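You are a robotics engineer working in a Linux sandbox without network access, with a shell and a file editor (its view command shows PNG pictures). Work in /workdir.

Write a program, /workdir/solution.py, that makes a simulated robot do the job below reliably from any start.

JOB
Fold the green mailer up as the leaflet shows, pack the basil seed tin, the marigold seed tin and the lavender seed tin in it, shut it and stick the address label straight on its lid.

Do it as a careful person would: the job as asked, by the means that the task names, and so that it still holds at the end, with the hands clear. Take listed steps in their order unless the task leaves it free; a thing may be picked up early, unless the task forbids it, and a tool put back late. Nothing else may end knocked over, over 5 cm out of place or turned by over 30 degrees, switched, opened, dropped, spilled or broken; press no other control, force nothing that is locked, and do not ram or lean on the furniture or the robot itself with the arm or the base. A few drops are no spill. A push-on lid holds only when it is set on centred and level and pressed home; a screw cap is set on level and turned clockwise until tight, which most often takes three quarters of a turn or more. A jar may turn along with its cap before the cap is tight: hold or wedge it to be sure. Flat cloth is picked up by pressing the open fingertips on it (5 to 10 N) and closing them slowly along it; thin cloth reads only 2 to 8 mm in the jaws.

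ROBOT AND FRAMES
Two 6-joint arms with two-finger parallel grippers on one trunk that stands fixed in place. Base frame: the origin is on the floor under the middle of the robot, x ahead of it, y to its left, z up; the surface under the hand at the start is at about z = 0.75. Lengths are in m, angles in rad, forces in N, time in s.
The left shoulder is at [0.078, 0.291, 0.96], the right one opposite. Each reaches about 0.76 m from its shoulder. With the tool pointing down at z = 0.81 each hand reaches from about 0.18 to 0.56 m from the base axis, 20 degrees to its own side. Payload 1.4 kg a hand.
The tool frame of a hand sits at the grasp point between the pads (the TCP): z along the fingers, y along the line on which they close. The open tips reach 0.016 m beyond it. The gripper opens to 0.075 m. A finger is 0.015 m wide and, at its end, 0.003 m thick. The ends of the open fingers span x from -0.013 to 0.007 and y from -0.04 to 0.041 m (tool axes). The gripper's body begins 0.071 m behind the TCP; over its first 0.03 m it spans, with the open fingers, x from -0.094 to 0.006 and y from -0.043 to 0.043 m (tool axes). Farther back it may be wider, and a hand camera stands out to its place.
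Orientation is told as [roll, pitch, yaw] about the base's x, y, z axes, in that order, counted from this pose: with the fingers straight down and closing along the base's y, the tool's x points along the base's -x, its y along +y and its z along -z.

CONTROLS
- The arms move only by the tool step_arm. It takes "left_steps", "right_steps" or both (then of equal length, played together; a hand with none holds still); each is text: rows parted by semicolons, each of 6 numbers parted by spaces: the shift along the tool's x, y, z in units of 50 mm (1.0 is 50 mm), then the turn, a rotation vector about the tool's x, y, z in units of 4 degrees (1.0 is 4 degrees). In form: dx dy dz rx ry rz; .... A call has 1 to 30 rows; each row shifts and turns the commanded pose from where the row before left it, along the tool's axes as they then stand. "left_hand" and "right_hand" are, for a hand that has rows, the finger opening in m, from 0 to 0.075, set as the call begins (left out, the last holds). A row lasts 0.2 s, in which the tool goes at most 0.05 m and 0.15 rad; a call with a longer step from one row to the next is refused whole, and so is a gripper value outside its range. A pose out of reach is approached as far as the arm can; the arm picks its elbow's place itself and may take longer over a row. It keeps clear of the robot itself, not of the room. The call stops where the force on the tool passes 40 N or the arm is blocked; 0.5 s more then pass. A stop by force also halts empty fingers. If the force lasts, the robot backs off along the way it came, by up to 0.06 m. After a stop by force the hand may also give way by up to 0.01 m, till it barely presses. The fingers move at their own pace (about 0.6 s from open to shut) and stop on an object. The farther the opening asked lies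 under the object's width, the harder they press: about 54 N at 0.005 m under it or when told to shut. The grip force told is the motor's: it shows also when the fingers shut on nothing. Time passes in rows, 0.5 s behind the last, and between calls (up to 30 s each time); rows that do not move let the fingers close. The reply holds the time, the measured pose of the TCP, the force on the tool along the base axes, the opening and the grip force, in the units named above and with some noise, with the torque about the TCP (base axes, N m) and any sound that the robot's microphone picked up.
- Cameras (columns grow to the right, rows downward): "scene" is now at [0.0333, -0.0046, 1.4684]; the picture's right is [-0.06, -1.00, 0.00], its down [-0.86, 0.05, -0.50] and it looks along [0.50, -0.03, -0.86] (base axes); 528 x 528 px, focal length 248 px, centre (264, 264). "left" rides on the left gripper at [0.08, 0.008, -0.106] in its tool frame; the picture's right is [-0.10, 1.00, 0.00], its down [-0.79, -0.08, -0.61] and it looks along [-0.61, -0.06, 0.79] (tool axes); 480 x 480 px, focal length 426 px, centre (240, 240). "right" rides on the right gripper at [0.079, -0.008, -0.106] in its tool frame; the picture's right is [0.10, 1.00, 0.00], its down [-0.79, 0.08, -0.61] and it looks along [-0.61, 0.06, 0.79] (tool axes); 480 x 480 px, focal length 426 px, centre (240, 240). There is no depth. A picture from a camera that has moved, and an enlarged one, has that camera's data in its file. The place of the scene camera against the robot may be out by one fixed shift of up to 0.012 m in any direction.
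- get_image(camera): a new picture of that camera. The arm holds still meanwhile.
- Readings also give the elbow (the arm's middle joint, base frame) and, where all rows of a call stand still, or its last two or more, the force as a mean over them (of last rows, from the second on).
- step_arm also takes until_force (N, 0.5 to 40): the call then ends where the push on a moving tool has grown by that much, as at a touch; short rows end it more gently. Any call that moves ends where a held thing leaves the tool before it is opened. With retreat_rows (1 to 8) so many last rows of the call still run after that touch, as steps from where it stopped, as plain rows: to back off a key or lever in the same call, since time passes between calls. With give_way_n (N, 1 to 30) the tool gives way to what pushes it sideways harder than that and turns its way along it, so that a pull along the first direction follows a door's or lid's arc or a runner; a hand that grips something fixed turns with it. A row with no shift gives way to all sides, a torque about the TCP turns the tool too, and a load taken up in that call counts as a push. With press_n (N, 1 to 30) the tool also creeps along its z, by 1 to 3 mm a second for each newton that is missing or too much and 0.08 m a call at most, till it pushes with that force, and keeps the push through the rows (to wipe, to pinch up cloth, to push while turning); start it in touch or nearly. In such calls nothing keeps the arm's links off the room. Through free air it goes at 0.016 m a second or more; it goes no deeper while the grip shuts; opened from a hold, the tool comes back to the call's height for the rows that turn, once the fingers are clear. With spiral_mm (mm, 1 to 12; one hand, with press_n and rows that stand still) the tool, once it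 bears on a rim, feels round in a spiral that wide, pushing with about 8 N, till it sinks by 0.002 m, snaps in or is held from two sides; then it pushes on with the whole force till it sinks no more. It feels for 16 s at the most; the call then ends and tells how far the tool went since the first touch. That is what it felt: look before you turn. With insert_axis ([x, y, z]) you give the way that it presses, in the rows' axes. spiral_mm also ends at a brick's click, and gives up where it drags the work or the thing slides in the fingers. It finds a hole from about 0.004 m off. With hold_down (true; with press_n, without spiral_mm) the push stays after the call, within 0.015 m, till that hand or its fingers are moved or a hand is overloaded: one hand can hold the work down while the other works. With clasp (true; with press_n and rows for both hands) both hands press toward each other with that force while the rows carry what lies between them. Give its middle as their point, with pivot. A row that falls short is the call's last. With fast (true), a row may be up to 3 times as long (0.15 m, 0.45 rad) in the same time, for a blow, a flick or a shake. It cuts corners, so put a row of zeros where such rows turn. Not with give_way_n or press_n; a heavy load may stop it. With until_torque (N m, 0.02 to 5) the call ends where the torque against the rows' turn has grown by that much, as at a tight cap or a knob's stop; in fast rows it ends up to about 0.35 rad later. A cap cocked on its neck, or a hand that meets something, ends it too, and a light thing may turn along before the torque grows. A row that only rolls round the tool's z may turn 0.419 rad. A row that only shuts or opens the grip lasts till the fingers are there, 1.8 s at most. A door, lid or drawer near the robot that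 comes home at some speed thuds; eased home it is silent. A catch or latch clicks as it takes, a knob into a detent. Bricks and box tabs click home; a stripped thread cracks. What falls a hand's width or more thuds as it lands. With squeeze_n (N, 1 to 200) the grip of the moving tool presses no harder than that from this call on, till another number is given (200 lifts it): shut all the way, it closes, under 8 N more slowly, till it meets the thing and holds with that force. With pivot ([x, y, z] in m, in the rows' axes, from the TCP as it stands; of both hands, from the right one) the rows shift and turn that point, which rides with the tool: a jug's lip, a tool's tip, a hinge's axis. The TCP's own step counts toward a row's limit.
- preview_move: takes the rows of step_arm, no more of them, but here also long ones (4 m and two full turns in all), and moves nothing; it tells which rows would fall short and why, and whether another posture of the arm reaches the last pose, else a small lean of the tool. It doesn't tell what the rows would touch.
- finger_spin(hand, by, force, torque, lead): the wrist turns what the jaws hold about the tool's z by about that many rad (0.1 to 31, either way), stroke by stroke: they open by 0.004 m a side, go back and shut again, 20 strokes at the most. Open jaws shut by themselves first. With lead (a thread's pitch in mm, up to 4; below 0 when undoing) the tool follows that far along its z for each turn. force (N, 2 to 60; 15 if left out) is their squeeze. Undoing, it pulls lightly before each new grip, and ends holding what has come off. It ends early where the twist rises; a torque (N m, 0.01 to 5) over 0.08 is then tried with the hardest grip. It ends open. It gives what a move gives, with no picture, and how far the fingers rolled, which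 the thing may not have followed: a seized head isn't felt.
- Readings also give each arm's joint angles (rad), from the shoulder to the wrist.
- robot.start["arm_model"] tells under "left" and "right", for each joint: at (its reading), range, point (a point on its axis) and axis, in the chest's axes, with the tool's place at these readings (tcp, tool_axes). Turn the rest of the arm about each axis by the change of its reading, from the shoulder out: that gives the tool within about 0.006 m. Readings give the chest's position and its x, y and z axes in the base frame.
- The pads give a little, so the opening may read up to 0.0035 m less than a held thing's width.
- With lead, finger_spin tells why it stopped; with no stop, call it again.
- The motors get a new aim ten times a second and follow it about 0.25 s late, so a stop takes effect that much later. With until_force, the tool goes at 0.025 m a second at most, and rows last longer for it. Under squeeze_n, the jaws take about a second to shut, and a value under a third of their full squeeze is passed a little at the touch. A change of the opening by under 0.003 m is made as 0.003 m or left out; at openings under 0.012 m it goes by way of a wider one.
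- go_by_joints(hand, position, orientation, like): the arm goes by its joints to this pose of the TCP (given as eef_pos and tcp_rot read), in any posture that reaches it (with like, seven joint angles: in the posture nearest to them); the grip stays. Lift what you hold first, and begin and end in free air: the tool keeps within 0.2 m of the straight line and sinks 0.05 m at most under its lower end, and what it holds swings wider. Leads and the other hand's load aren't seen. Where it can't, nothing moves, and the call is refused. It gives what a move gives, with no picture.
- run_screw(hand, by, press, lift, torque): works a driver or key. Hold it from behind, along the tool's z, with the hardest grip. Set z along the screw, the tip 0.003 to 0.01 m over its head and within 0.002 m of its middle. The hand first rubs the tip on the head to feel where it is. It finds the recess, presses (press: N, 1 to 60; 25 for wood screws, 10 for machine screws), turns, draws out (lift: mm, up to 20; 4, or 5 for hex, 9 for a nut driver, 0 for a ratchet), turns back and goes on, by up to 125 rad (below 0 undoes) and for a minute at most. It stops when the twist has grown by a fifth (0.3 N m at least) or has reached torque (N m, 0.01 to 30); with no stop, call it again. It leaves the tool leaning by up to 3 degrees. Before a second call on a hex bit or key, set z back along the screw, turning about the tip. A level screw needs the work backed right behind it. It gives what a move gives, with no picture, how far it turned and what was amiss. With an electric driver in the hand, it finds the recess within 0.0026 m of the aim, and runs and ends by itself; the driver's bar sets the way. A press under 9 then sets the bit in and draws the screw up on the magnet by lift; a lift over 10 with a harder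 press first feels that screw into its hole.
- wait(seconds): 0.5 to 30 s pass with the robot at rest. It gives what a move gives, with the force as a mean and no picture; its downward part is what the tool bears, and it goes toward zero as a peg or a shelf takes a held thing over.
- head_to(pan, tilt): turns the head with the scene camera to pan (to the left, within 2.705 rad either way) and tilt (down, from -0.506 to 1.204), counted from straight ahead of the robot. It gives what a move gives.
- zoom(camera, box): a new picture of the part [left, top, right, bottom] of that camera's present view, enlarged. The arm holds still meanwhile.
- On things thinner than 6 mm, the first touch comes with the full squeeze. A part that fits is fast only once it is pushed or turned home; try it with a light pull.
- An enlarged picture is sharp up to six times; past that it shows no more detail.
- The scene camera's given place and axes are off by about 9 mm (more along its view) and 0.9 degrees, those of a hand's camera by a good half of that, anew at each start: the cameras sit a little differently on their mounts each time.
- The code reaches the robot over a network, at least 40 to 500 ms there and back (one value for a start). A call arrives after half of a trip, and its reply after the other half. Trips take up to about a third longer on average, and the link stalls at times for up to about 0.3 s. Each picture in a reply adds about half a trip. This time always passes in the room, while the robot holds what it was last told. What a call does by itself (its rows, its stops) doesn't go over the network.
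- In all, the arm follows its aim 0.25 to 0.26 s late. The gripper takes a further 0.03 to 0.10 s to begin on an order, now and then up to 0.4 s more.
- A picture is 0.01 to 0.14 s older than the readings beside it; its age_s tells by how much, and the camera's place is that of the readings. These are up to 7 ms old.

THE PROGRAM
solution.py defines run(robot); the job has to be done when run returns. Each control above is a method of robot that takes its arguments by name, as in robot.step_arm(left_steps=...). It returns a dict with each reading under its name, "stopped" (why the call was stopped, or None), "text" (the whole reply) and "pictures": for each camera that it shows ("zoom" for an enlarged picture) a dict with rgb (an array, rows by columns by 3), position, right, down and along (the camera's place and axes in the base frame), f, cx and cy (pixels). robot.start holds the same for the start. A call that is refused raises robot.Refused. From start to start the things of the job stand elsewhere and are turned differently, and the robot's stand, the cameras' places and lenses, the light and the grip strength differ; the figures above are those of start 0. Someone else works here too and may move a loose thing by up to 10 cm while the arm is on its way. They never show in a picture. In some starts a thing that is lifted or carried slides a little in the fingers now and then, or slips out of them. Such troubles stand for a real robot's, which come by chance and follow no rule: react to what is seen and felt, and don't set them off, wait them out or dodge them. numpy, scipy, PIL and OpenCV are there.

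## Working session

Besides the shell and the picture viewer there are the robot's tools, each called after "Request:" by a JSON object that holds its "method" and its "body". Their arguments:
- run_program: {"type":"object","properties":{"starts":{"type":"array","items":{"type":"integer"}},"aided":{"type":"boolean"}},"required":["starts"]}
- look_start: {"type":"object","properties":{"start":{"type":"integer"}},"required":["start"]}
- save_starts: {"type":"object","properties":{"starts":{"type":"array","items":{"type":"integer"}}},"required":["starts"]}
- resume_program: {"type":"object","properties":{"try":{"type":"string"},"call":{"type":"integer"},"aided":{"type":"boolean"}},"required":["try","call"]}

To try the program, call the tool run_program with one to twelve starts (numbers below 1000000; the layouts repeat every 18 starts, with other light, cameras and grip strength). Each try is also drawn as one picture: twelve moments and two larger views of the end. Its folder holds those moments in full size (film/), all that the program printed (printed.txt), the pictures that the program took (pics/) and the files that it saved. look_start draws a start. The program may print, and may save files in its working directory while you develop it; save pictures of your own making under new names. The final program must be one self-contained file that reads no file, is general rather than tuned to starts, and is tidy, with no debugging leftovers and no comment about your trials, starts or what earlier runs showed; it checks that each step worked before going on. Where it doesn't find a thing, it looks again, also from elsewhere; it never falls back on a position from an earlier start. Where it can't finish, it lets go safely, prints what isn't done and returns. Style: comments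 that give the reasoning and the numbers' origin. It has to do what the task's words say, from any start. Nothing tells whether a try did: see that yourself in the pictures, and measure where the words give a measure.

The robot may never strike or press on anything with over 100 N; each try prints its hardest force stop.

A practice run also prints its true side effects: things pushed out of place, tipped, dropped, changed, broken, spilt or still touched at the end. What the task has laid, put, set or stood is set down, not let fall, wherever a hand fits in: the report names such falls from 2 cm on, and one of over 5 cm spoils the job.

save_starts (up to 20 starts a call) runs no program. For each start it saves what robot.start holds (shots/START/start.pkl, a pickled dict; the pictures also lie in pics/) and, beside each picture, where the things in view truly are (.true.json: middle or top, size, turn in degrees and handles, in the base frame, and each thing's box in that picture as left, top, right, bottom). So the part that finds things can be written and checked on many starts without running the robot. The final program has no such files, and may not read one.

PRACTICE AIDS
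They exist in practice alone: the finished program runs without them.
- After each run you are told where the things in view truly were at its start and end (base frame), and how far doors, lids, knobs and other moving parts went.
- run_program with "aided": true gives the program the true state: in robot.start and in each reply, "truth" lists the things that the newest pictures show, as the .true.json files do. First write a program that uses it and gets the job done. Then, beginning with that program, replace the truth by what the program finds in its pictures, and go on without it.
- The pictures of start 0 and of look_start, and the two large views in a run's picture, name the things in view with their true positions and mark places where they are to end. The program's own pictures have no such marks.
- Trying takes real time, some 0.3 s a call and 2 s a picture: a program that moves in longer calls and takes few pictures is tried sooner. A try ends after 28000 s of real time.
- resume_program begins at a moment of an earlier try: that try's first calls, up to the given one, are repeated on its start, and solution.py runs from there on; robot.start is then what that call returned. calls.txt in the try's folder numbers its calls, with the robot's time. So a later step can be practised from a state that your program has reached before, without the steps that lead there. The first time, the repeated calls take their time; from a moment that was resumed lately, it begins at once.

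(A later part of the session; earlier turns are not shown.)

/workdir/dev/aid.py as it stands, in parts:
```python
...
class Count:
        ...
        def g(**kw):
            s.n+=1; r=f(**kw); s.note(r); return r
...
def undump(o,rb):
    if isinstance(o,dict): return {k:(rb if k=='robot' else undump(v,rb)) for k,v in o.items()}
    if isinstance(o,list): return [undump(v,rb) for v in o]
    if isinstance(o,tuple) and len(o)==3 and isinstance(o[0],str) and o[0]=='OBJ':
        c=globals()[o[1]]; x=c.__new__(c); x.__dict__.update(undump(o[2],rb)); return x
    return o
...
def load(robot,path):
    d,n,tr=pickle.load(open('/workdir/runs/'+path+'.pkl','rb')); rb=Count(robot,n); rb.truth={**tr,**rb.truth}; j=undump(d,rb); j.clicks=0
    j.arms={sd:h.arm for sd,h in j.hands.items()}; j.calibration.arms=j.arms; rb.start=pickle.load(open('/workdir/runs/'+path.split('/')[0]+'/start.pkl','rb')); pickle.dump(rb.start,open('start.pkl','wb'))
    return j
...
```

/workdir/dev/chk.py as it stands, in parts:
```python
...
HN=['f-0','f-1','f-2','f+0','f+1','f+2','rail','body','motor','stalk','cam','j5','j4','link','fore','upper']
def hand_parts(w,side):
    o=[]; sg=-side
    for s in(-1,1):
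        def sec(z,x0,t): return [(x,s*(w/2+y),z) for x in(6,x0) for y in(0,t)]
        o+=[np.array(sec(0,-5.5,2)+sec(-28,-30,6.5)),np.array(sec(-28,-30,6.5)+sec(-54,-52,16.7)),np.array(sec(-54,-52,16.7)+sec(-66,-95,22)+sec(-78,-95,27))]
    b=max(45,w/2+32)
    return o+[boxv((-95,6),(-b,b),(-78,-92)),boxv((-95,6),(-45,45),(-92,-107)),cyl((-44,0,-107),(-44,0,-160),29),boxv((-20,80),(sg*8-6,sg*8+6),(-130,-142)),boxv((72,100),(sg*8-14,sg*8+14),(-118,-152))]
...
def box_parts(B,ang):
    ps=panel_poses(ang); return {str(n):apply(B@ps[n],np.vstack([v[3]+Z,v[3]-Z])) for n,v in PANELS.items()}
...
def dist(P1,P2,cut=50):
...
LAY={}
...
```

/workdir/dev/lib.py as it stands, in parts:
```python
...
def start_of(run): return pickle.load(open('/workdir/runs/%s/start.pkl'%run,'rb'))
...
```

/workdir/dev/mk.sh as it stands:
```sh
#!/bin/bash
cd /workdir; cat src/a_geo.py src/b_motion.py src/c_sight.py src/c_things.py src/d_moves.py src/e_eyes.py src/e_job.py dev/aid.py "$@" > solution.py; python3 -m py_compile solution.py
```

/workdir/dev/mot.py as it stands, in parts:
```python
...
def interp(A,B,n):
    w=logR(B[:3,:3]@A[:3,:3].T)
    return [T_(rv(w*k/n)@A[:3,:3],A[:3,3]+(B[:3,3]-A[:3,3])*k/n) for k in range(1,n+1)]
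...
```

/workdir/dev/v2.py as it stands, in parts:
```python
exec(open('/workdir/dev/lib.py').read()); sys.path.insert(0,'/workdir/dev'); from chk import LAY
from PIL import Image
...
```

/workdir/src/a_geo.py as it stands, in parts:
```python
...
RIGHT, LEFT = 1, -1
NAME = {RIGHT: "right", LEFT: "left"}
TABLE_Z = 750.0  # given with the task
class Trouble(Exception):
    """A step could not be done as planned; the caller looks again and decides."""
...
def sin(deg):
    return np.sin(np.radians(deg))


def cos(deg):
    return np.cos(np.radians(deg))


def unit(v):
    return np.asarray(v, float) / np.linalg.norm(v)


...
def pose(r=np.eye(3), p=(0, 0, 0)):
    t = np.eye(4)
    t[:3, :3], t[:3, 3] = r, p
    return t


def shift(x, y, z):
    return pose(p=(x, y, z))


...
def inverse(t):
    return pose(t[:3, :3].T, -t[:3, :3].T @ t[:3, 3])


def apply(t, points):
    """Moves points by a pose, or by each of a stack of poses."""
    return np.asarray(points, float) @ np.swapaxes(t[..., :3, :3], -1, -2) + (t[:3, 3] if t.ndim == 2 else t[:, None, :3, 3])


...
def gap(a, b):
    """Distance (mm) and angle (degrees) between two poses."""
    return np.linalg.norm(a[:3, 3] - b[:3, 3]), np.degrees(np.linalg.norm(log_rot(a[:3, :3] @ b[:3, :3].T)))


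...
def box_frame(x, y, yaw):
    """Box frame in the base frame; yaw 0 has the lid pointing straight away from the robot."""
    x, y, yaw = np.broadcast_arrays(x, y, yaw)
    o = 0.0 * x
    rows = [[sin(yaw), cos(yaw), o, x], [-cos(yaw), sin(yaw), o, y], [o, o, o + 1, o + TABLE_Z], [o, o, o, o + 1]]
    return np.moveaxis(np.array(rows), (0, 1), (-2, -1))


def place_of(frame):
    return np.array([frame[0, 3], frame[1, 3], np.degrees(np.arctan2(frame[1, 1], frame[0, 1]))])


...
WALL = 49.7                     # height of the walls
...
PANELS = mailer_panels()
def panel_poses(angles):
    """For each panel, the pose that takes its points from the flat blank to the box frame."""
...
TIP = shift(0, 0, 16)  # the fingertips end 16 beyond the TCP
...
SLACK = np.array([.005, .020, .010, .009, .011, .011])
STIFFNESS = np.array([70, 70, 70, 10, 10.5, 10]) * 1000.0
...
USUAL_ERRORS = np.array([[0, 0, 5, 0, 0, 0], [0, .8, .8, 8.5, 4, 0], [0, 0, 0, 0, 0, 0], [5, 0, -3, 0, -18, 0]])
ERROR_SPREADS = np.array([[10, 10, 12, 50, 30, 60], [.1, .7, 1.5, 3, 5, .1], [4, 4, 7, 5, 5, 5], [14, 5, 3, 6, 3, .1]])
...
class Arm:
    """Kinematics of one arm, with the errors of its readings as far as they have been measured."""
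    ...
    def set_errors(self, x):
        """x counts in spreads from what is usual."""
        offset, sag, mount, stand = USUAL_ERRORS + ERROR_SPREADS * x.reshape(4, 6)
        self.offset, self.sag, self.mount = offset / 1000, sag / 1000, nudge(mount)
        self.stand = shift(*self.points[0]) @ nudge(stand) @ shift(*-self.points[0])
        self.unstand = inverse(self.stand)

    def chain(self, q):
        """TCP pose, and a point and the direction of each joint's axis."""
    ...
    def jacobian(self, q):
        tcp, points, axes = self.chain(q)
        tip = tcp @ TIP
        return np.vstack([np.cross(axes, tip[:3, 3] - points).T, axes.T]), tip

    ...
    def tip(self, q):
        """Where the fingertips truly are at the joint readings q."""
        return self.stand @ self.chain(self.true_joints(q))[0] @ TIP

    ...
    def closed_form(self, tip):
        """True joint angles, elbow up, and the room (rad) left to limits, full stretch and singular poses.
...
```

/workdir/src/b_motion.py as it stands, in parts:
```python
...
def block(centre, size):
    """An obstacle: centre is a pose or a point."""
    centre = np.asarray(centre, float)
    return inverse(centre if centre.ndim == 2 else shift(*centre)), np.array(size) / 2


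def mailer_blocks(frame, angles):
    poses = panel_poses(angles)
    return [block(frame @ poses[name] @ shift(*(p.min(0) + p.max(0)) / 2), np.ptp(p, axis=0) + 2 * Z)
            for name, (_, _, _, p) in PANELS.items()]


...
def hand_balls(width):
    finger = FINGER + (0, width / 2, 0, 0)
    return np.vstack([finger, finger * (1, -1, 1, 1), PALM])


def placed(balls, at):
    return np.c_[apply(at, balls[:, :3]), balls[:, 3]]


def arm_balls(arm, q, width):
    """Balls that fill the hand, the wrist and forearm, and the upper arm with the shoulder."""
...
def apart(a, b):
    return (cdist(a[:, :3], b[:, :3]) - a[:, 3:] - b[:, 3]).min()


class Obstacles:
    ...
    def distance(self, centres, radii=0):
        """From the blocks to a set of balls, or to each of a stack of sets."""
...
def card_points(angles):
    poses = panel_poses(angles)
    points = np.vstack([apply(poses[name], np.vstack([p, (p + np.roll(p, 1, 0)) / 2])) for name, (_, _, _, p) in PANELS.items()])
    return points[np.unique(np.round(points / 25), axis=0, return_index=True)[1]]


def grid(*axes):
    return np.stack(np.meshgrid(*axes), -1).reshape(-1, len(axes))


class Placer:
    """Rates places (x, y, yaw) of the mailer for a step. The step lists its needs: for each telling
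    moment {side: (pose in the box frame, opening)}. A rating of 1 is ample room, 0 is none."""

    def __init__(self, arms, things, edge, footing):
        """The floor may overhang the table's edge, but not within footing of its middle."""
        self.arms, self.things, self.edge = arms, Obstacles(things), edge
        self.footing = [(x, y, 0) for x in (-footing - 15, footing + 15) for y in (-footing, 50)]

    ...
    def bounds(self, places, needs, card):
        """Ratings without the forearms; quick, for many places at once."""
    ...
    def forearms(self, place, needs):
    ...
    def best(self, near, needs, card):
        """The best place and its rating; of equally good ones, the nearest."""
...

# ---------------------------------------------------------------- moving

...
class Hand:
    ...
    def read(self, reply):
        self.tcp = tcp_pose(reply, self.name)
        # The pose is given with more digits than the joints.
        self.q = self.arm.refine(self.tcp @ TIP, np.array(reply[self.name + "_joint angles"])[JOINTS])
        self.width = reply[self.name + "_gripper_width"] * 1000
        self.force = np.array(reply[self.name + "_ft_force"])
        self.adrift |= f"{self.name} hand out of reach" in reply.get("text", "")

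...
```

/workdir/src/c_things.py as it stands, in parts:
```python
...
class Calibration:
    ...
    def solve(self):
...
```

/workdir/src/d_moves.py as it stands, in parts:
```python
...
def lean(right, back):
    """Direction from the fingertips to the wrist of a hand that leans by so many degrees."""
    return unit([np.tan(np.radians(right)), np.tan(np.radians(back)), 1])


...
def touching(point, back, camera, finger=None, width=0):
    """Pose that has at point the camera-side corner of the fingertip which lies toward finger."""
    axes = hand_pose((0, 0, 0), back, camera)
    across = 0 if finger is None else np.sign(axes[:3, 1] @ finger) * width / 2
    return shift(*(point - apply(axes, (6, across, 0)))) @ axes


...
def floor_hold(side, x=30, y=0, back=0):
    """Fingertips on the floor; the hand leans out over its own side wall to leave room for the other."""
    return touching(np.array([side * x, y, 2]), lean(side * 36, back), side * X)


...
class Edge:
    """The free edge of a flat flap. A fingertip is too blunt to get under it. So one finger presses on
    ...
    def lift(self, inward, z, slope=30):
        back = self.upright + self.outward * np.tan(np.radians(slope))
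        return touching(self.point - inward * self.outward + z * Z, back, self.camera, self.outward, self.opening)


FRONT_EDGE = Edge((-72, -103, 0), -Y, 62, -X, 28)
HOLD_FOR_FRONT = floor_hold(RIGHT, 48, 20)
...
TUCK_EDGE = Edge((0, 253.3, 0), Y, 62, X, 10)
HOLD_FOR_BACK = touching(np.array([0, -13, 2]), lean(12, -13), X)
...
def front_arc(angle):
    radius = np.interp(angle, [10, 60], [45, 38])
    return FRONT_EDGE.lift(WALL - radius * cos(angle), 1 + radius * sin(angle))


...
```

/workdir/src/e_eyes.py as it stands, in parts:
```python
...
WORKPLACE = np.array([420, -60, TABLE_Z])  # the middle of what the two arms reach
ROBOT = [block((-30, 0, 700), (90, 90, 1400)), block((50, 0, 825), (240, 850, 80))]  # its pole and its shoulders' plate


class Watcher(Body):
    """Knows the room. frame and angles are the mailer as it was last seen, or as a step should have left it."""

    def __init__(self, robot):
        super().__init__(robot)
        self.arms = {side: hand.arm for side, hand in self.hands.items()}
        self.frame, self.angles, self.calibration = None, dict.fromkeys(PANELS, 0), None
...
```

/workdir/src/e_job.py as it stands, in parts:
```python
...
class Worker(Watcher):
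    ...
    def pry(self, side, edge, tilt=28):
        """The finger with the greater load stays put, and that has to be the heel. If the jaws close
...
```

Request:
{"method": "run_program", "body": {"starts": [35], "aided": true}}

```text
start 35: the program ran to its end; ended at 109 s after 506 calls; force stops 0; side effects: none; picture: runs/077_start35/film.png
truly, at the start (base frame, m): green mailer middle [0.482, -0.14, 0.751], turned -115.0 degrees; basil seed tin middle [0.507, 0.204, 0.782], turned -86.0 degrees; green mailer inside top [0.486, -0.142, 0.752], turned -115.0 degrees; marigold seed tin middle [0.512, 0.128, 0.782], turned -86.0 degrees; lavender seed tin middle [0.583, 0.21, 0.782], turned -86.0 degrees; address label middle [0.574, -0.47, 0.825], turned -90.0 degrees; green mailer right front ear middle [0.367, -0.204, 0.751], turned to -0.0 degrees (shut 90.0, open 0.0); green mailer front wall middle [0.412, -0.107, 0.751], turned to 0.0 degrees (shut 90.0, open 0.0); green mailer right outer wall middle [0.435, -0.241, 0.751], turned to -0.0 degrees (shut 90.0, open 0.0); green mailer right wall top middle [0.423, -0.265, 0.751], turned to 0.0 degrees (shut 90.0, open 0.0); green mailer right inner wall middle [0.412, -0.29, 0.751], turned to 0.0 degrees (shut 90.0, open 0.0); green mailer left front ear middle [0.459, -0.011, 0.751], turned to -0.0 degrees (shut 90.0, open 0.0); green mailer right back ear middle [0.506, -0.27, 0.751], turned to 0.0 degrees (shut 90.0, open 0.0); green mailer back wall middle [0.553, -0.174, 0.751], turned to -0.0 degrees (shut 90.0, open 0.0); green mailer left outer wall middle [0.53, -0.04, 0.751], turned to -0.0 degrees (shut 90.0, open 0.0); green mailer left wall top middle [0.542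, -0.015, 0.751], turned to 0.0 degrees (shut 90.0, open 0.0)
truly, at the end (base frame, m): green mailer middle [0.482, -0.14, 0.751], turned -115.0 degrees; basil seed tin middle [0.507, 0.204, 0.782], turned -86.0 degrees; green mailer inside top [0.486, -0.142, 0.752], turned -115.0 degrees; marigold seed tin middle [0.512, 0.128, 0.782], turned -86.0 degrees; lavender seed tin middle [0.583, 0.21, 0.782], turned -86.0 degrees; address label middle [0.574, -0.47, 0.825], turned -90.0 degrees; green mailer right inner wall middle [0.412, -0.29, 0.751], turned to 0.0 degrees (shut 90.0, open 0.0); green mailer right wall top middle [0.423, -0.265, 0.751], turned to 0.0 degrees (shut 90.0, open 0.0); green mailer right front ear middle [0.367, -0.204, 0.751], turned to -0.0 degrees (shut 90.0, open 0.0); green mailer right outer wall middle [0.435, -0.241, 0.751], turned to -0.0 degrees (shut 90.0, open 0.0); green mailer right back ear middle [0.506, -0.27, 0.751], turned to 0.0 degrees (shut 90.0, open 0.0); label feeder middle [0.61, -0.47, 0.787], turned -90.0 degrees
truly, parts that move: green mailer right front ear turns from 90 (shut) to 0 (open) degrees: -0 at the start, -0 to -0 on the way, -0 at the end; green mailer front wall turns from 90 (shut) to 0 (open) degrees: 0 at the start, 0 to 0 on the way, 0 at the end; green mailer right outer wall turns from 90 (shut) to 0 (open) degrees: -0 at the start, -0 to -0 on the way, -0 at the end; green mailer right wall top turns from 90 (shut) to 0 (open) degrees: 0 at the start, 0 to 0 on the way, 0 at the end; green mailer right inner wall turns from 90 (shut) to 0 (open) degrees: 0 at the start, 0 to 0 on the way, 0 at the end; green mailer left front ear turns from 90 (shut) to 0 (open) degrees: -0 at the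 start, -0 to -0 on the way, -0 at the end; green mailer right back ear turns from 90 (shut) to 0 (open) degrees: 0 at the start, 0 to 0 on the way, 0 at the end; green mailer back wall turns from 90 (shut) to 0 (open) degrees: -0 at the start, -0 to -0 on the way, -0 at the end
```

```bash
cd /workdir; head -c 900 runs/077_start35/log.txt; cat > /tmp/a.py <<'E'
exec(open('/workdir/dev/lib.py').read())
out=pickle.load(open('/workdir/runs/077_start35/prev.pkl','rb')); st=start_of('077_start35'); A={s:Arm(st,s) for s in(1,-1)}
for a in A.values(): a.set_errors(-(USUAL_ERRORS/ERROR_SPREADS).ravel())
import collections
print(collections.Counter(re.sub(r'[\d.\-]+','#',t)[:150] for _,_,t,_ in out).most_common(8))
E
python3 /tmp/a.py
```

```text
every row is in reach
every row is in reach
every row is in reach
every row is in reach
[('every row is in reach', 383), ("right hand would fall short: row # (row #: the arm would meet the robot's body; short by # m and # rad; no clear posture reaches the last pose from he", 13), ("right hand would fall short: row #, # (row #: the arm would meet the robot's body; short by # m and # rad; no clear posture reaches the last pose from", 12), ("right hand would fall short: row #, #, # (row #: the arm would meet the robot's body; short by # m and # rad; no clear posture reaches the last pose f", 12), ("right hand would fall short: row #, #, #, #, #, # (row #: the arm would meet the robot's body; short by # m and # rad; no clear posture reaches the la", 10), ("left hand would fall short: row #, # (row #: the arm would meet the robot's body; short by # m and # rad; no clear posture reaches the last pose from ", 10), ("left hand would fall short: row #, #, #, # (row #: the arm would meet the robot's body; short by # m and # rad; no clear posture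 reaches the last pose", 10), ("right hand would fall short: row #, #, #, # (row #: the arm would meet the robot's body; short by # m and # rad; no clear posture reaches the last pos", 9)]
```

```bash
cd /workdir; cat >> /tmp/a.py <<'E'
R=[]
PL=Obstacles(ROBOT[1:]); PO=Obstacles(ROBOT[:1])
def feats(s,q,oq):
    hand,fore,upper=arm_balls(A[s],q,75); other=np.vstack(arm_balls(A[-s],oq,75))
    d=[PL.distance(hand[:16,:3],hand[:16,3]),PL.distance(hand[16:-3,:3],hand[16:-3,3]),PL.distance(hand[-3:,:3],hand[-3:,3]),PL.distance(fore[:5,:3],fore[:5,3]),PL.distance(fore[5:,:3],fore[5:,3]),apart(upper,hand),apart(upper[-2:],fore[:5]),apart(hand[-3:],fore[3:]),apart(other,np.vstack([hand,fore]))]
    return d
bad=[];good=[]
for s,qs,t,oq in out:
    m=re.search(r"row (\d+): the arm would meet",t)
    if m: k=int(m[1])-1; bad.append((s,qs[k],feats(s,qs[k],oq),feats(s,qs[k-1],oq)))
    elif 'every' in t: good.append((s,qs[-1],feats(s,qs[-1],oq)))
B=np.array([b[2] for b in bad]); Gd=np.array([g[2] for g in good])
names='finger palm camera wrist fore up-hand sh-wrist cam-fore other'.split()
print(len(B),len(Gd))
for i,n in enumerate(names):
    sel=B.argmin(1)==i
    print(n,'bad n',sel.sum(),np.percentile(B[sel,i],[0,25,50,75,100]) if sel.any() else '','good min',np.sort(Gd[:,i])[:4])
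for b in sorted(bad,key=lambda b:-min(b[2]))[:10]: print(b[0],b[1],np.array(b[2]).round(),A[b[0]].tip(b[1])[:3,3].round())
E
python3 /tmp/a.py | tail -22
```

```text
[('every row is in reach', 383), ("right hand would fall short: row # (row #: the arm would meet the robot's body; short by # m and # rad; no clear posture reaches the last pose from he", 13), ("right hand would fall short: row #, # (row #: the arm would meet the robot's body; short by # m and # rad; no clear posture reaches the last pose from", 12), ("right hand would fall short: row #, #, # (row #: the arm would meet the robot's body; short by # m and # rad; no clear posture reaches the last pose f", 12), ("right hand would fall short: row #, #, #, #, #, # (row #: the arm would meet the robot's body; short by # m and # rad; no clear posture reaches the la", 10), ("left hand would fall short: row #, # (row #: the arm would meet the robot's body; short by # m and # rad; no clear posture reaches the last pose from ", 10), ("left hand would fall short: row #, #, #, # (row #: the arm would meet the robot's body; short by # m and # rad; no clear posture reaches the last pose", 10), ("right hand would fall short: row #, #, #, # (row #: the arm would meet the robot's body; short by # m and # rad; no clear posture reaches the last pos", 9)]
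117 383
finger bad n 100 [-16.6 -11.6  -9.9  -7.8  -2.7] good min [-18.8 -11.4  -7.8  -7.8]
palm bad n 1 [-1.5 -1.5 -1.5 -1.5 -1.5] good min [-15.9  -9.3  -4.1  -3.6]
camera bad n 13 [-26.2 -21.8 -20.3 -18.  -11.8] good min [-27.1 -20.4 -19.8 -18.8]
wrist bad n 0  good min [-30.7 -27.  -24.8 -23.7]
fore bad n 0  good min [27.8 33.4 44.3 48.7]
up-hand bad n 3 [-7.1 -6.2 -5.3 -4.7 -4.1] good min [-12.1  -5.3  -1.3   3.3]
sh-wrist bad n 0  good min [ 4.5 10.5 11.1 16.8]
cam-fore bad n 0  good min [23.6 24.1 24.3 24.4]
other bad n 0  good min [21.3 43.2 44.7 53.2]
1 [ 0.8 -0.2  2.9 -0.   1.9  1.8] [  0.  -2.  12.  23. 126.  79.  20.  83. 288.] [ 252. -115.  807.]
-1 [0.9 0.  2.7 0.  1.5 1.4] [ -3.  -1.  23.  49. 128. 134. 114.  69. 275.] [213.  44. 798.]
-1 [1.  0.4 2.3 0.6 1.8 0.3] [ -3.   5.  17.  54. 132.  66. 170.  80. 281.] [215. 138. 777.]
1 [-0.4 -0.   2.5  1.   1.2  0.8] [ -4.  24. 115.  99. 179.  21.  65.  59. 486.] [ 187. -254.  863.]
-1 [ 0.7 -0.5  2.7  0.5  1.8  0.4] [ 46.  68.  45. 125. 206.  -4.  91.  80. 392.] [241. 191. 864.]
-1 [ 1.2  0.7  1.6  0.7  1.6 -0. ] [ -4.   9.   9.  65. 143. 175. 305.  79. 147.] [229. -63. 778.]
1 [1.3 0.3 2.1 0.5 2.  1.1] [ -5.  29.  19.  83. 180. 212. 182.  85. 185.] [186.  30. 829.]
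1 [ 0.2 -0.1  2.7  0.5  1.6 -0.5] [ -5.   5.  22.  48. 146.   6.  25.  75. 474.] [ 208. -299.  783.]
-1 [ 0.8  0.3  2.6 -0.   1.5 -1.8] [ -5.   0.  96.  14.  89. 149. 119.  73. 325.] [283. 113. 740.]
-1 [ 1.1 -0.3  2.7  0.6  2.3  0.5] [ -5.  21.  14.  90. 172.  -5.  72.  84. 317.] [218. 204. 844.]
```

```bash
cd /workdir; cat > dev/off.py <<'E'
# offline helpers: library + layouts
exec(open('/workdir/dev/lib.py').read())
sys.path.insert(0,'/workdir/dev')
from chk import LAY,arm_parts,box_parts,env_parts,dist,draw,hand_parts,HN
np.set_printoptions(precision=2,suppress=True,linewidth=200)
def say(*a): pass
CALS={}
def cal(s):
    if s not in CALS:
        d=undump(pickle.load(open('/workdir/runs/075_start%d/cal.pkl'%s,'rb'))[0],None); CALS[s]={sd:h.arm for sd,h in d.hands.items()}
    return CALS[s]
def world(j,k,c=None):
    L=LAY[k]; e=L['edge']; tx,ty=L['tray']; lx,ly=L['label']
    j.arms=cal(c or (27,35,36,40)[k%4]); j.hands={sd:type('H',(),dict(arm=a)) for sd,a in j.arms.items()}
    j.edge=max(e,194); j.frame=box_frame(*L['box']); j.angles=dict.fromkeys(PANELS,0); j.packed={}
    j.things=dict(tray=block((tx,ty,770),(176,176,42)),feeder=block((lx+24,ly,787),(145,120,76)),leaflet=block((e+484,0,900),(140,1000,400)))
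    j.label=pose(p=(lx,ly,825)); return j
def hp(side,T,w): return {n:apply(T,v) for n,v in zip(HN,hand_parts(w,side))}
def check(need,angles,skip=(),lift=np.eye(4)):
    B={k:v for k,v in box_parts(lift,angles).items() if not any(str(x)==k for x in skip)}; H={s:hp(s,*need[s]) for s in need}; o=''
    for s in H: o+=' %s: box %s low %.0f'%(NAME[s][0],dist(H[s],B),min(v[:,2].min() for k,v in H[s].items() if k[0]!='f'))
    if len(H)==2: o+=' hands %s'%(dist(H[1],H[-1]),)
    print(o)
E
cat > /tmp/b.py <<'E'
exec(open('/workdir/dev/off.py').read())
class O: pass
def arc(e,a):
    r=np.interp(a,[10,60],[45,38]); return e.lift(WALL-r*cos(a),1+r*sin(a))
W=[]
for s in(1,-1):
  for x in(-72,-40,40,72):
    for c in(1,-1):
      for l in(3,14,28):
        e=Edge((x,-103,0),-Y,62,c*X,l)
        W.append((s,(x,c,l),[(e.pry(28),62),(e.pry(0),68),(shift(0,0,30)@e.pry(0),68),(e.lift(-9,0),40),(arc(e,90),40),(arc(e,145),40)]))
H={s:[((x,y,o,b,t),touching(np.array([s*x,y,2]),lean(s*o,b),unit([s*cos(t),sin(t),0]))) for x in(20,48,70) for y in(20,) for o,b in((15,0),(25,0),(36,0),(25,20),(25,-15),(36,-15),(10,25)) for t in(0,-40,40)] for s in(1,-1)}
pairs=[]
for i,(s,t,P) in enumerate(W):
    for k,(ht,T) in enumerate(H[-s]):
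        hb=placed(hand_balls(20),T)
        if min(apart(hb,placed(hand_balls(w),p)) for p,w in P)>6: pairs.append((i,k))
print(len(pairs))
import collections; tab={}
for k in range(18):
    j=world(O(),k); Pl=Placer(j.arms,[*ROBOT,*j.things.values()],j.edge,20); now=place_of(j.frame)[None]; card=np.zeros((1,3))
    wb=[Pl.bounds(now,[{s:p} for p in P],card)[0] for s,t,P in W]
    hb={s:[Pl.bounds(now,[{s:(T,20)}],card)[0] for t,T in H[s]] for s in H}
    c=sorted(((min(wb[i],hb[-W[i][0]][h]),i,h) for i,h in pairs),reverse=True); best=[]
    for b,i,h in c[:60]:
        s=W[i][0]; best.append((min(b,Pl.forearms(now[0],[{s:p,-s:(H[-s][h][1],20)} for p in W[i][2]])),i,h))
    best.sort(reverse=True); r,i,h=best[0]
    print(k,now[0].round(),'edge',j.edge,'best worker %.2f'%max(wb),'pair %.2f'%r,NAME[W[i][0]],W[i][1],H[-W[i][0]][h][0])
E
time python3 /tmp/b.py
```

```text
338
0 [395. -69. -18.] edge 272.0 best worker 1.50 pair 0.80 left (-40, -1, 28) (70, 20, 10, 25, -40)
1 [396. -32.  28.] edge 271.0 best worker 1.50 pair 0.26 right (40, -1, 3) (70, 20, 10, 25, -40)
2 [408.  -4. -39.] edge 271.0 best worker 1.50 pair 0.26 right (40, 1, 3) (70, 20, 36, -15, -40)
3 [461. -66.  -3.] edge 321.0 best worker 1.50 pair 1.03 right (72, 1, 3) (48, 20, 36, 0, -40)
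4 [ 336. -229.  -21.] edge 221.0 best worker -0.31 pair -0.37 right (40, -1, 3) (70, 20, 36, 0, -40)
5 [ 411. -179.  -30.] edge 271.0 best worker 1.50 pair -0.13 right (72, 1, 3) (70, 20, 36, -15, 40)
6 [444. -30.  10.] edge 321 best worker 1.34 pair 1.30 left (-40, -1, 28) (70, 20, 36, -15, -40)
7 [462. -82. -29.] edge 321.0 best worker 1.50 pair 0.79 right (40, 1, 28) (70, 20, 36, -15, 0)
8 [470.  -3.  17.] edge 371 best worker 1.18 pair 0.25 left (-40, -1, 14) (70, 20, 36, -15, -40)
9 [ 296. -103.   18.] edge 194 best worker -0.34 pair -0.84 right (72, 1, 28) (70, 20, 10, 25, -40)
10 [382.  58. -26.] edge 271.0 best worker 1.39 pair 0.73 left (-72, 1, 3) (70, 20, 10, 25, -40)
11 [358.  45.  18.] edge 221.0 best worker 0.44 pair -0.69 right (72, 1, 3) (70, 20, 10, 25, -40)
12 [ 434. -145.  -30.] edge 321.0 best worker 1.50 pair 0.13 right (40, 1, 14) (70, 20, 36, -15, -40)
13 [ 365. -153.  -28.] edge 221.0 best worker 0.73 pair -0.73 right (72, 1, 3) (70, 20, 36, -15, 40)
14 [ 353. -132.   10.] edge 221.0 best worker 0.00 pair -0.23 right (72, -1, 28) (70, 20, 25, 20, -40)
15 [ 328. -122.   -5.] edge 221.0 best worker -0.30 pair -0.30 right (40, -1, 14) (70, 20, 25, 20, -40)
16 [ 442. -103.    5.] edge 310.0 best worker 1.50 pair 1.50 left (-40, -1, 28) (70, 20, 36, -15, -40)
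17 [ 482. -140.  -25.] edge 371.0 best worker 1.50 pair 0.42 right (40, 1, 28) (70, 20, 36, -15, 0)
real	0m12.488s
user	0m12.295s
sys	0m0.252s
```

```bash
cd /workdir; cat >> dev/off.py <<'E'
def why(Pl,place,needs,card):
    F=box_frame(*place); o=[]
    o.append((1+(apply(F,Pl.footing)[:,0].min()-Pl.edge)/15,'footing'))
    for i,(f,h) in enumerate(zip(Pl.things.frames,Pl.things.halves)):
        T=Obstacles([(f,h)]); nm=['pole','plate','tray','feeder','leaflet'][i] if len(Pl.things.frames)==5 else str(h)
        o.append((T.distance(apply(F,card))/20,'card-'+nm))
        for n,need in enumerate(needs):
            for s,(tip,w) in need.items():
                arm=Pl.arms[s]; hand,fore,upper=arm_balls(arm,arm.closed_form(F@tip)[0]-arm.offset,w); b=placed(hand_balls(w),F@tip)
                o.append((T.distance(b[:,:3],b[:,3])/25,'%s%d hand-%s'%(NAME[s][0],n,nm))); o.append((T.distance(fore[:,:3],fore[:,3])/25,'%s%d fore-%s'%(NAME[s][0],n,nm)))
    for n,need in enumerate(needs):
        A=[]
        for s,(tip,w) in need.items():
            arm=Pl.arms[s]; q,r=arm.closed_form(F@tip); t=NAME[s][0]+str(n); lo,hi=arm.range.T+arm.offset
            m=np.minimum(q-lo,hi-q); o.append((r/.3,t+' '+('q%d=%.1f'%(m.argmin()+1,q[m.argmin()]) if abs(m.min()-r)<1e-6 else 'stretch/sing')))
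            hand,fore,upper=arm_balls(arm,q-arm.offset,w); A.append((hand,fore))
            o+=[(apart(upper,hand)/25,t+' up-hand'),(((fore[:,2]-fore[:,3]).min()-TABLE_Z)/25,t+' fore-table'),(apart(hand[-3:],fore[3:])/15,t+' cam-fore')]
            if tip[2,3]<(55 if abs(tip[0,3])>65 else 8): o.append((((F@tip)[0,3]-Pl.edge-10)/25,t+' edge'))
        if len(A)==2: o.append((min(apart(A[0][1],np.vstack(A[1])),apart(A[0][0],A[1][1]))/20,'arms%d'%n))
    o.sort(); return ', '.join('%s %.2f'%(n,v) for v,n in o[:4])
E
cat > /tmp/c.py <<'E'
exec(open('/workdir/dev/off.py').read())
class O: pass
edge=FRONT_EDGE
poses = (edge.pry(28), 62), (edge.pry(0), 68), (edge.lift(-9, 0), 40), (front_arc(90), 40), (front_arc(145), 40)
needs=[{RIGHT: (HOLD_FOR_FRONT, 20), LEFT: worker} for worker in poses]
print(cal(35)[1].range)
for k,c,pl in((17,35,(518,-143,19)),(17,35,(506,-140,18)),(4,40,(363,-146,-16)),(9,27,(330,-55,-36)),(15,40,(345,-122,-5))):
    j=world(O(),k,c); Pl=Placer(j.arms,[*ROBOT,*j.things.values()],j.edge,20); print(k,pl,why(Pl,pl,needs,card_points({})))
d=undump(pickle.load(open('/workdir/runs/075_start35/cal.pkl','rb'))[0],None); print({n:(inverse(b[0])[:3,3].round(),b[1]) for n,b in d.things.items()})
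E
python3 /tmp/c.py
```

```text
[[-2.58  3.02]
 [-1.54  2.06]
 [ 0.03  3.05]
 [-1.54  1.54]
 [ 0.03  3.11]
 [-2.06  2.06]]
17 (518, -143, 19) r0 stretch/sing -0.93, r1 stretch/sing -0.93, r2 stretch/sing -0.93, r3 stretch/sing -0.93
17 (506, -140, 18) r0 q4=1.4 0.51, r1 q4=1.4 0.51, r2 q4=1.4 0.51, r3 q4=1.4 0.51
4 (363, -146, -16) card-tray 0.22, l0 q4=1.4 0.35, l2 fore-plate 0.39, l2 hand-plate 0.46
9 (330, -55, -36) card-tray 0.31, l0 q4=1.4 0.53, l1 hand-tray 0.63, l2 hand-tray 0.65
15 (345, -122, -5) l2 hand-plate -0.77, l2 fore-plate -0.02, l1 hand-tray 0.72, l0 hand-tray 0.80
{'leaflet': (array([843.,   0., 900.]), array([ 70., 500., 200.])), 'tray': (array([543., 162., 770.]), array([88., 88., 21.])), 'feeder': (array([ 595., -473.,  788.]), array([72.5, 60. , 37.5]))}
```

```bash
cd /workdir; cat > /tmp/d.py <<'E'
exec(open('/workdir/dev/off.py').read())
def off(c,pl,s,T,F,tag):
    a=cal(c)[s]; q=a.solve(box_frame(*pl)@T); j,t=a.jacobian(q); dq=(-F*Z)@j[:3]/STIFFNESS; dq=dq+np.clip(8*dq,-SLACK,SLACK)
    print(tag,F,'offset mm/deg',np.round(gap(a.chain(q+dq)[0],a.chain(q)[0]),1),'dq',dq.round(2))
E=lambda x,c,l:Edge((x,-103,0),-Y,62,c*X,l).pry(-2)
S=lambda s,c,l:Edge((s*188.5,-22,0),s*X,46,c*Y,l).pry(-2)
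p=(403,-69,-18)
off(36,p,1,E(72,1,28),25,'BLOCKED'); off(36,p,1,E(72,1,28),20,'ok')
off(36,p,1,S(-1,-1,28),25,'BLOCKED'); off(36,p,1,S(-1,-1,28),20,'ok'); off(36,p,-1,S(-1,-1,28),25,'ok')
off(36,(417,-62,-10),-1,E(-72,-1,28),25,'BLOCKED/ok'); off(27,(330,-60,-34),-1,E(-72,-1,28),25,'ok')
off(36,(417,-62,-10),1,HOLD_FOR_FRONT,20,'ok'); off(27,(330,-60,-34),1,HOLD_FOR_FRONT,20,'ok')
off(36,(388,68,-94),-1,HOLD_FOR_BACK,18,'ok'); off(36,(388,68,-94),1,TUCK_EDGE.pry(0),25,'ok')
off(36,(480,-33,-14),-1,floor_hold(-1),18,'?')
E
python3 /tmp/d.py
```

```text
BLOCKED 25 offset mm/deg [104.4  19.6] dq [ 0.    0.12  0.08  0.13  0.08 -0.01]
ok 20 offset mm/deg [86.6 16.1] dq [ 0.    0.1   0.07  0.11  0.07 -0.01]
BLOCKED 25 offset mm/deg [154.  21.] dq [ 0.    0.2   0.11  0.05 -0.11  0.02]
ok 20 offset mm/deg [127.   17.2] dq [ 0.    0.17  0.09  0.04 -0.09  0.02]
ok 25 offset mm/deg [148.6  26.3] dq [ 0.    0.16  0.1   0.19 -0.02 -0.01]
BLOCKED/ok 25 offset mm/deg [120.3  20.9] dq [0.   0.15 0.09 0.1  0.11 0.01]
ok 25 offset mm/deg [106.   19.2] dq [0.   0.14 0.08 0.07 0.14 0.02]
ok 20 offset mm/deg [106.9  18.5] dq [ 0.    0.13  0.07  0.1   0.13 -0.02]
ok 20 offset mm/deg [129.5  25.2] dq [0.   0.11 0.08 0.25 0.06 0.01]
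ok 18 offset mm/deg [84.4 14. ] dq [ 0.    0.11  0.07  0.05  0.08 -0.03]
ok 25 offset mm/deg [69.7  9.2] dq [ 0.    0.13  0.07 -0.05  0.03  0.01]
? 18 offset mm/deg [118.6  17.3] dq [ 0.    0.15  0.08  0.05  0.13 -0.01]
```

```bash
cd /workdir; python3 - <<'E'
s=open('src/b_motion.py').read()
a=s.index('class Placer:'); b=s.index('# ---------------------------------------------------------------- moving')
new='''class Role:
    """What a hand does in a part of a step: the telling poses (box frame) with their openings, the
    force with which it presses down in the first of them, and what the step needs to carry it out."""

    def __init__(self, side, poses, force=0, how=None):
        self.side, self.poses, self.force, self.how, self.tip = side, poses, force, how, poses[0][0]
        self.balls = np.vstack([placed(hand_balls(width), tip) for tip, width in poses])


def teams(workers, helpers):
    """The pairs of roles that the two hands can play without meeting."""
    return [(a, b) for a in workers for b in helpers if a.side != b.side and apart(a.balls, b.balls) > 3]


def alone(*roles):
    return [(role,) for role in roles]


class Placer:
    """Rates places (x, y, yaw) of the mailer for a step. A step has parts, and each part is a list of
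    the teams that could do it. A rating of 1 is ample room, 0 is none."""

    def __init__(self, arms, things, edge, angles):
        self.arms, self.things, self.edge = arms, Obstacles([*ROBOT, *things]), edge
        self.card, self.robot = card_points(angles), Obstacles(ROBOT)
        # The floor may overhang the table's edge until the folded lid brings the weight forward.
        self.footing = [(x, y, 0) for x in (-35, 35) for y in (-50 if angles["tuck"] > 60 else -20, 50)]

    def on_table(self, places):
        frames = box_frame(*places.T)
        supported = apply(frames, self.footing)[..., 0].min(-1) - self.edge
        return np.minimum(1 + supported / 15, .3 + self.things.distance(apply(frames, self.card)) / 20)

    def bound(self, role, places):
        """Ratings of the hand and the joints; quick, for many places at once."""
        frames, rating = box_frame(*places.T), np.full(len(places), 1.2)
        for tip, _ in role.poses:
            left = rating > 0
            rating[left] = np.minimum(rating[left], self.arms[role.side].closed_form(frames[left] @ tip)[1] / .3)
        if role.force:  # it needs the table under it
            rating = np.minimum(rating, ((frames @ role.tip)[:, 0, 3] - self.edge - 5) / 25)
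        left = rating > 0
        rating[left] = np.minimum(rating[left], self.things.distance(apply(frames[left], role.balls[:, :3]), role.balls[:, 3]) / 25)
        return rating

    def whole_arms(self, team, place):
        frame, rating, arms = box_frame(*place), 1.2, []
        tray = Obstacles([block(frame @ shift(0, 0, 25), (174, 108, 52))])
        for role in team:
            arm, parts = self.arms[role.side], []
            for tip, width in role.poses:
                q = arm.closed_form(frame @ tip)[0] - arm.offset
                hand, fore, upper = arm_balls(arm, q, width)
                parts.append((hand, fore))
                rating = min(rating, self.things.distance(fore[:, :3], fore[:, 3]) / 25, apart(upper, hand) / 25, apart(hand[-3:], fore[3:]) / 15,
                             ((fore[:, 2] - fore[:, 3]).min() - TABLE_Z) / 25, tray.distance(fore[:, :3], fore[:, 3]) / 15)
                # The robot checks the aim, which lies far below a hand that presses, and it goes by its readings.
                if tip is role.tip:
                    q = q - role.force * arm.jacobian(q)[0][2] / STIFFNESS
                    rating = min(rating, .4 + min((q - arm.range[:, 0]).min(), (arm.range[:, 1] - q).min()) / .15)
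                aimed = placed(hand_balls(width), arm.chain(q)[0] @ TIP)
                rating = min(rating, .2 + self.robot.distance(aimed[:, :3], aimed[:, 3]) / 20)
            arms.append([np.vstack(balls) for balls in zip(*parts)])
        if len(arms) == 2:
            rating = min(rating, apart(arms[0][1], np.vstack(arms[1])) / 20, apart(arms[0][0], arms[1][1]) / 20)
        return rating

    def bounds(self, part, places):
        """A row of bounds for each team."""
        known = {role: self.bound(role, places) for role in {role for team in part for role in team}}
        return np.array([np.min([known[role] for role in team], 0) for team in part])

    def cast(self, parts, place, bounds=None, least=0):
        """The rating of a place, and the best team for each part. Of teams that are as good, the first."""
        rating, chosen = 1.2, []
        for part, bound in zip(parts, bounds or [self.bounds(part, place[None])[:, 0] for part in parts]):
            top, best = least, None
            for k in np.argsort(-bound, kind="stable")[:12]:
                if min(bound[k], rating) > top and (score := min(bound[k], self.whole_arms(part[k], place))) > top:
                    top, best = score, part[k]
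            if not best:
                return 0, None
            rating = min(rating, top)
            chosen.append(best)
        return rating, chosen

    def best(self, parts, near):
        """The best place and its rating; of equally good ones, the nearest."""
        best, top, rated = near, -np.inf, 0
        coarse = grid(np.arange(self.edge + 20, 520, 14), np.arange(-300, 170, 16), np.arange(-102, 61, 6))
        for fine in (False, True):
            places = best + grid(*np.outer([5, 6, 2], np.arange(-2, 3))) if fine else coarse
            places = places[self.on_table(places) > 0]
            for part in parts:
                places = places[self.bounds(alone(*{team[0] for team in part}), places).max(0) > 0]
            bounds = [self.bounds(part, places) for part in parts]
            bound = np.min([self.on_table(places)] + [b.max(0) for b in bounds], 0)
            cost = np.hypot(*(places - near)[:, :2].T) / 1500 + np.abs(places - near)[:, 2] / 400
            for k in np.argsort(cost - bound)[:120]:
                if bound[k] - cost[k] > top:
                    rating = min(bound[k], self.cast(parts, places[k], [b[:, k] for b in bounds], max(0, top + cost[k]))[0])
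                    if rating > 0 and rating - cost[k] > top:
                        best, top, rated = places[k], rating - cost[k], rating
        return best, rated

    def way(self, start, goal, grips):
        """Places that lead round the other things toward goal, as far as one of the teams reaches, and that team."""
        vias = (start + goal) / 2 + grid(*np.outer([25, 25, (goal - start)[2] / 10], np.arange(-4, 5)))
        f = np.linspace(0, 1, 13)[:, None, None]
        ways = np.swapaxes((1 - f) ** 2 * start + 2 * f * (1 - f) * (2 * vias - (start + goal) / 2) + f ** 2 * goal, 0, 1)
        lack = 1 - np.minimum(self.on_table(ways.reshape(-1, 3)), 1).reshape(len(ways), -1)
        length = np.linalg.norm(np.diff(ways, axis=1) * [1, 1, 2], axis=2).sum(1)
        way = ways[np.argmin((lack ** 2).sum(1) + length / 300)]

        def merit(ratings):
            ratings = np.minimum.accumulate(ratings)
            count = (ratings > .15).sum()
            return count + min(ratings[count - 1], .6) if count else 0

        bounds, top, best = self.bounds(grips, way), 2, None
        for k in sorted(range(len(grips)), key=lambda k: -merit(bounds[k]))[:40]:
            if merit(bounds[k]) > top:
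                bounds[k, ::3] = [min(bound, self.whole_arms(grips[k], place)) if bound > 0 else 0 for bound, place in zip(bounds[k, ::3], way[::3])]
                if merit(bounds[k]) > top:
                    top, best = merit(bounds[k]), grips[k]
        if not best:
            raise Trouble("the mailer can't be moved from where it lies")
        return way[:int(top)], best


'''
s=s[:a]+new+s[b:]
s=s.replace('''def mailer_blocks(frame, angles):
    poses = panel_poses(angles)
    return [block(frame @ poses[name] @ shift(*(p.min(0) + p.max(0)) / 2), np.ptp(p, axis=0) + 2 * Z)
            for name, (_, _, _, p) in PANELS.items()]
''','''ROBOT = [block((-30, 0, 700), (90, 90, 1400)), block((50, 0, 825), (240, 850, 80))]  # its pole and its shoulders' plate


def mailer_blocks(frame, angles, above=0):
    """The panels that reach higher than above."""
    poses = panel_poses(angles)
    return [block(frame @ poses[name] @ shift(*(p.min(0) + p.max(0)) / 2), np.ptp(p, axis=0) + 2 * Z)
            for name, (_, _, _, p) in PANELS.items() if apply(poses[name], p)[:, 2].max() > above or not above]
''')
open('src/b_motion.py','w').write(s)
s=open('src/e_eyes.py').read()
s=s.replace('''ROBOT = [block((-30, 0, 700), (90, 90, 1400)), block((50, 0, 825), (240, 850, 80))]  # its pole and its shoulders' plate
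''','')
open('src/e_eyes.py','w').write(s)
E
```

```text
(no output)
```

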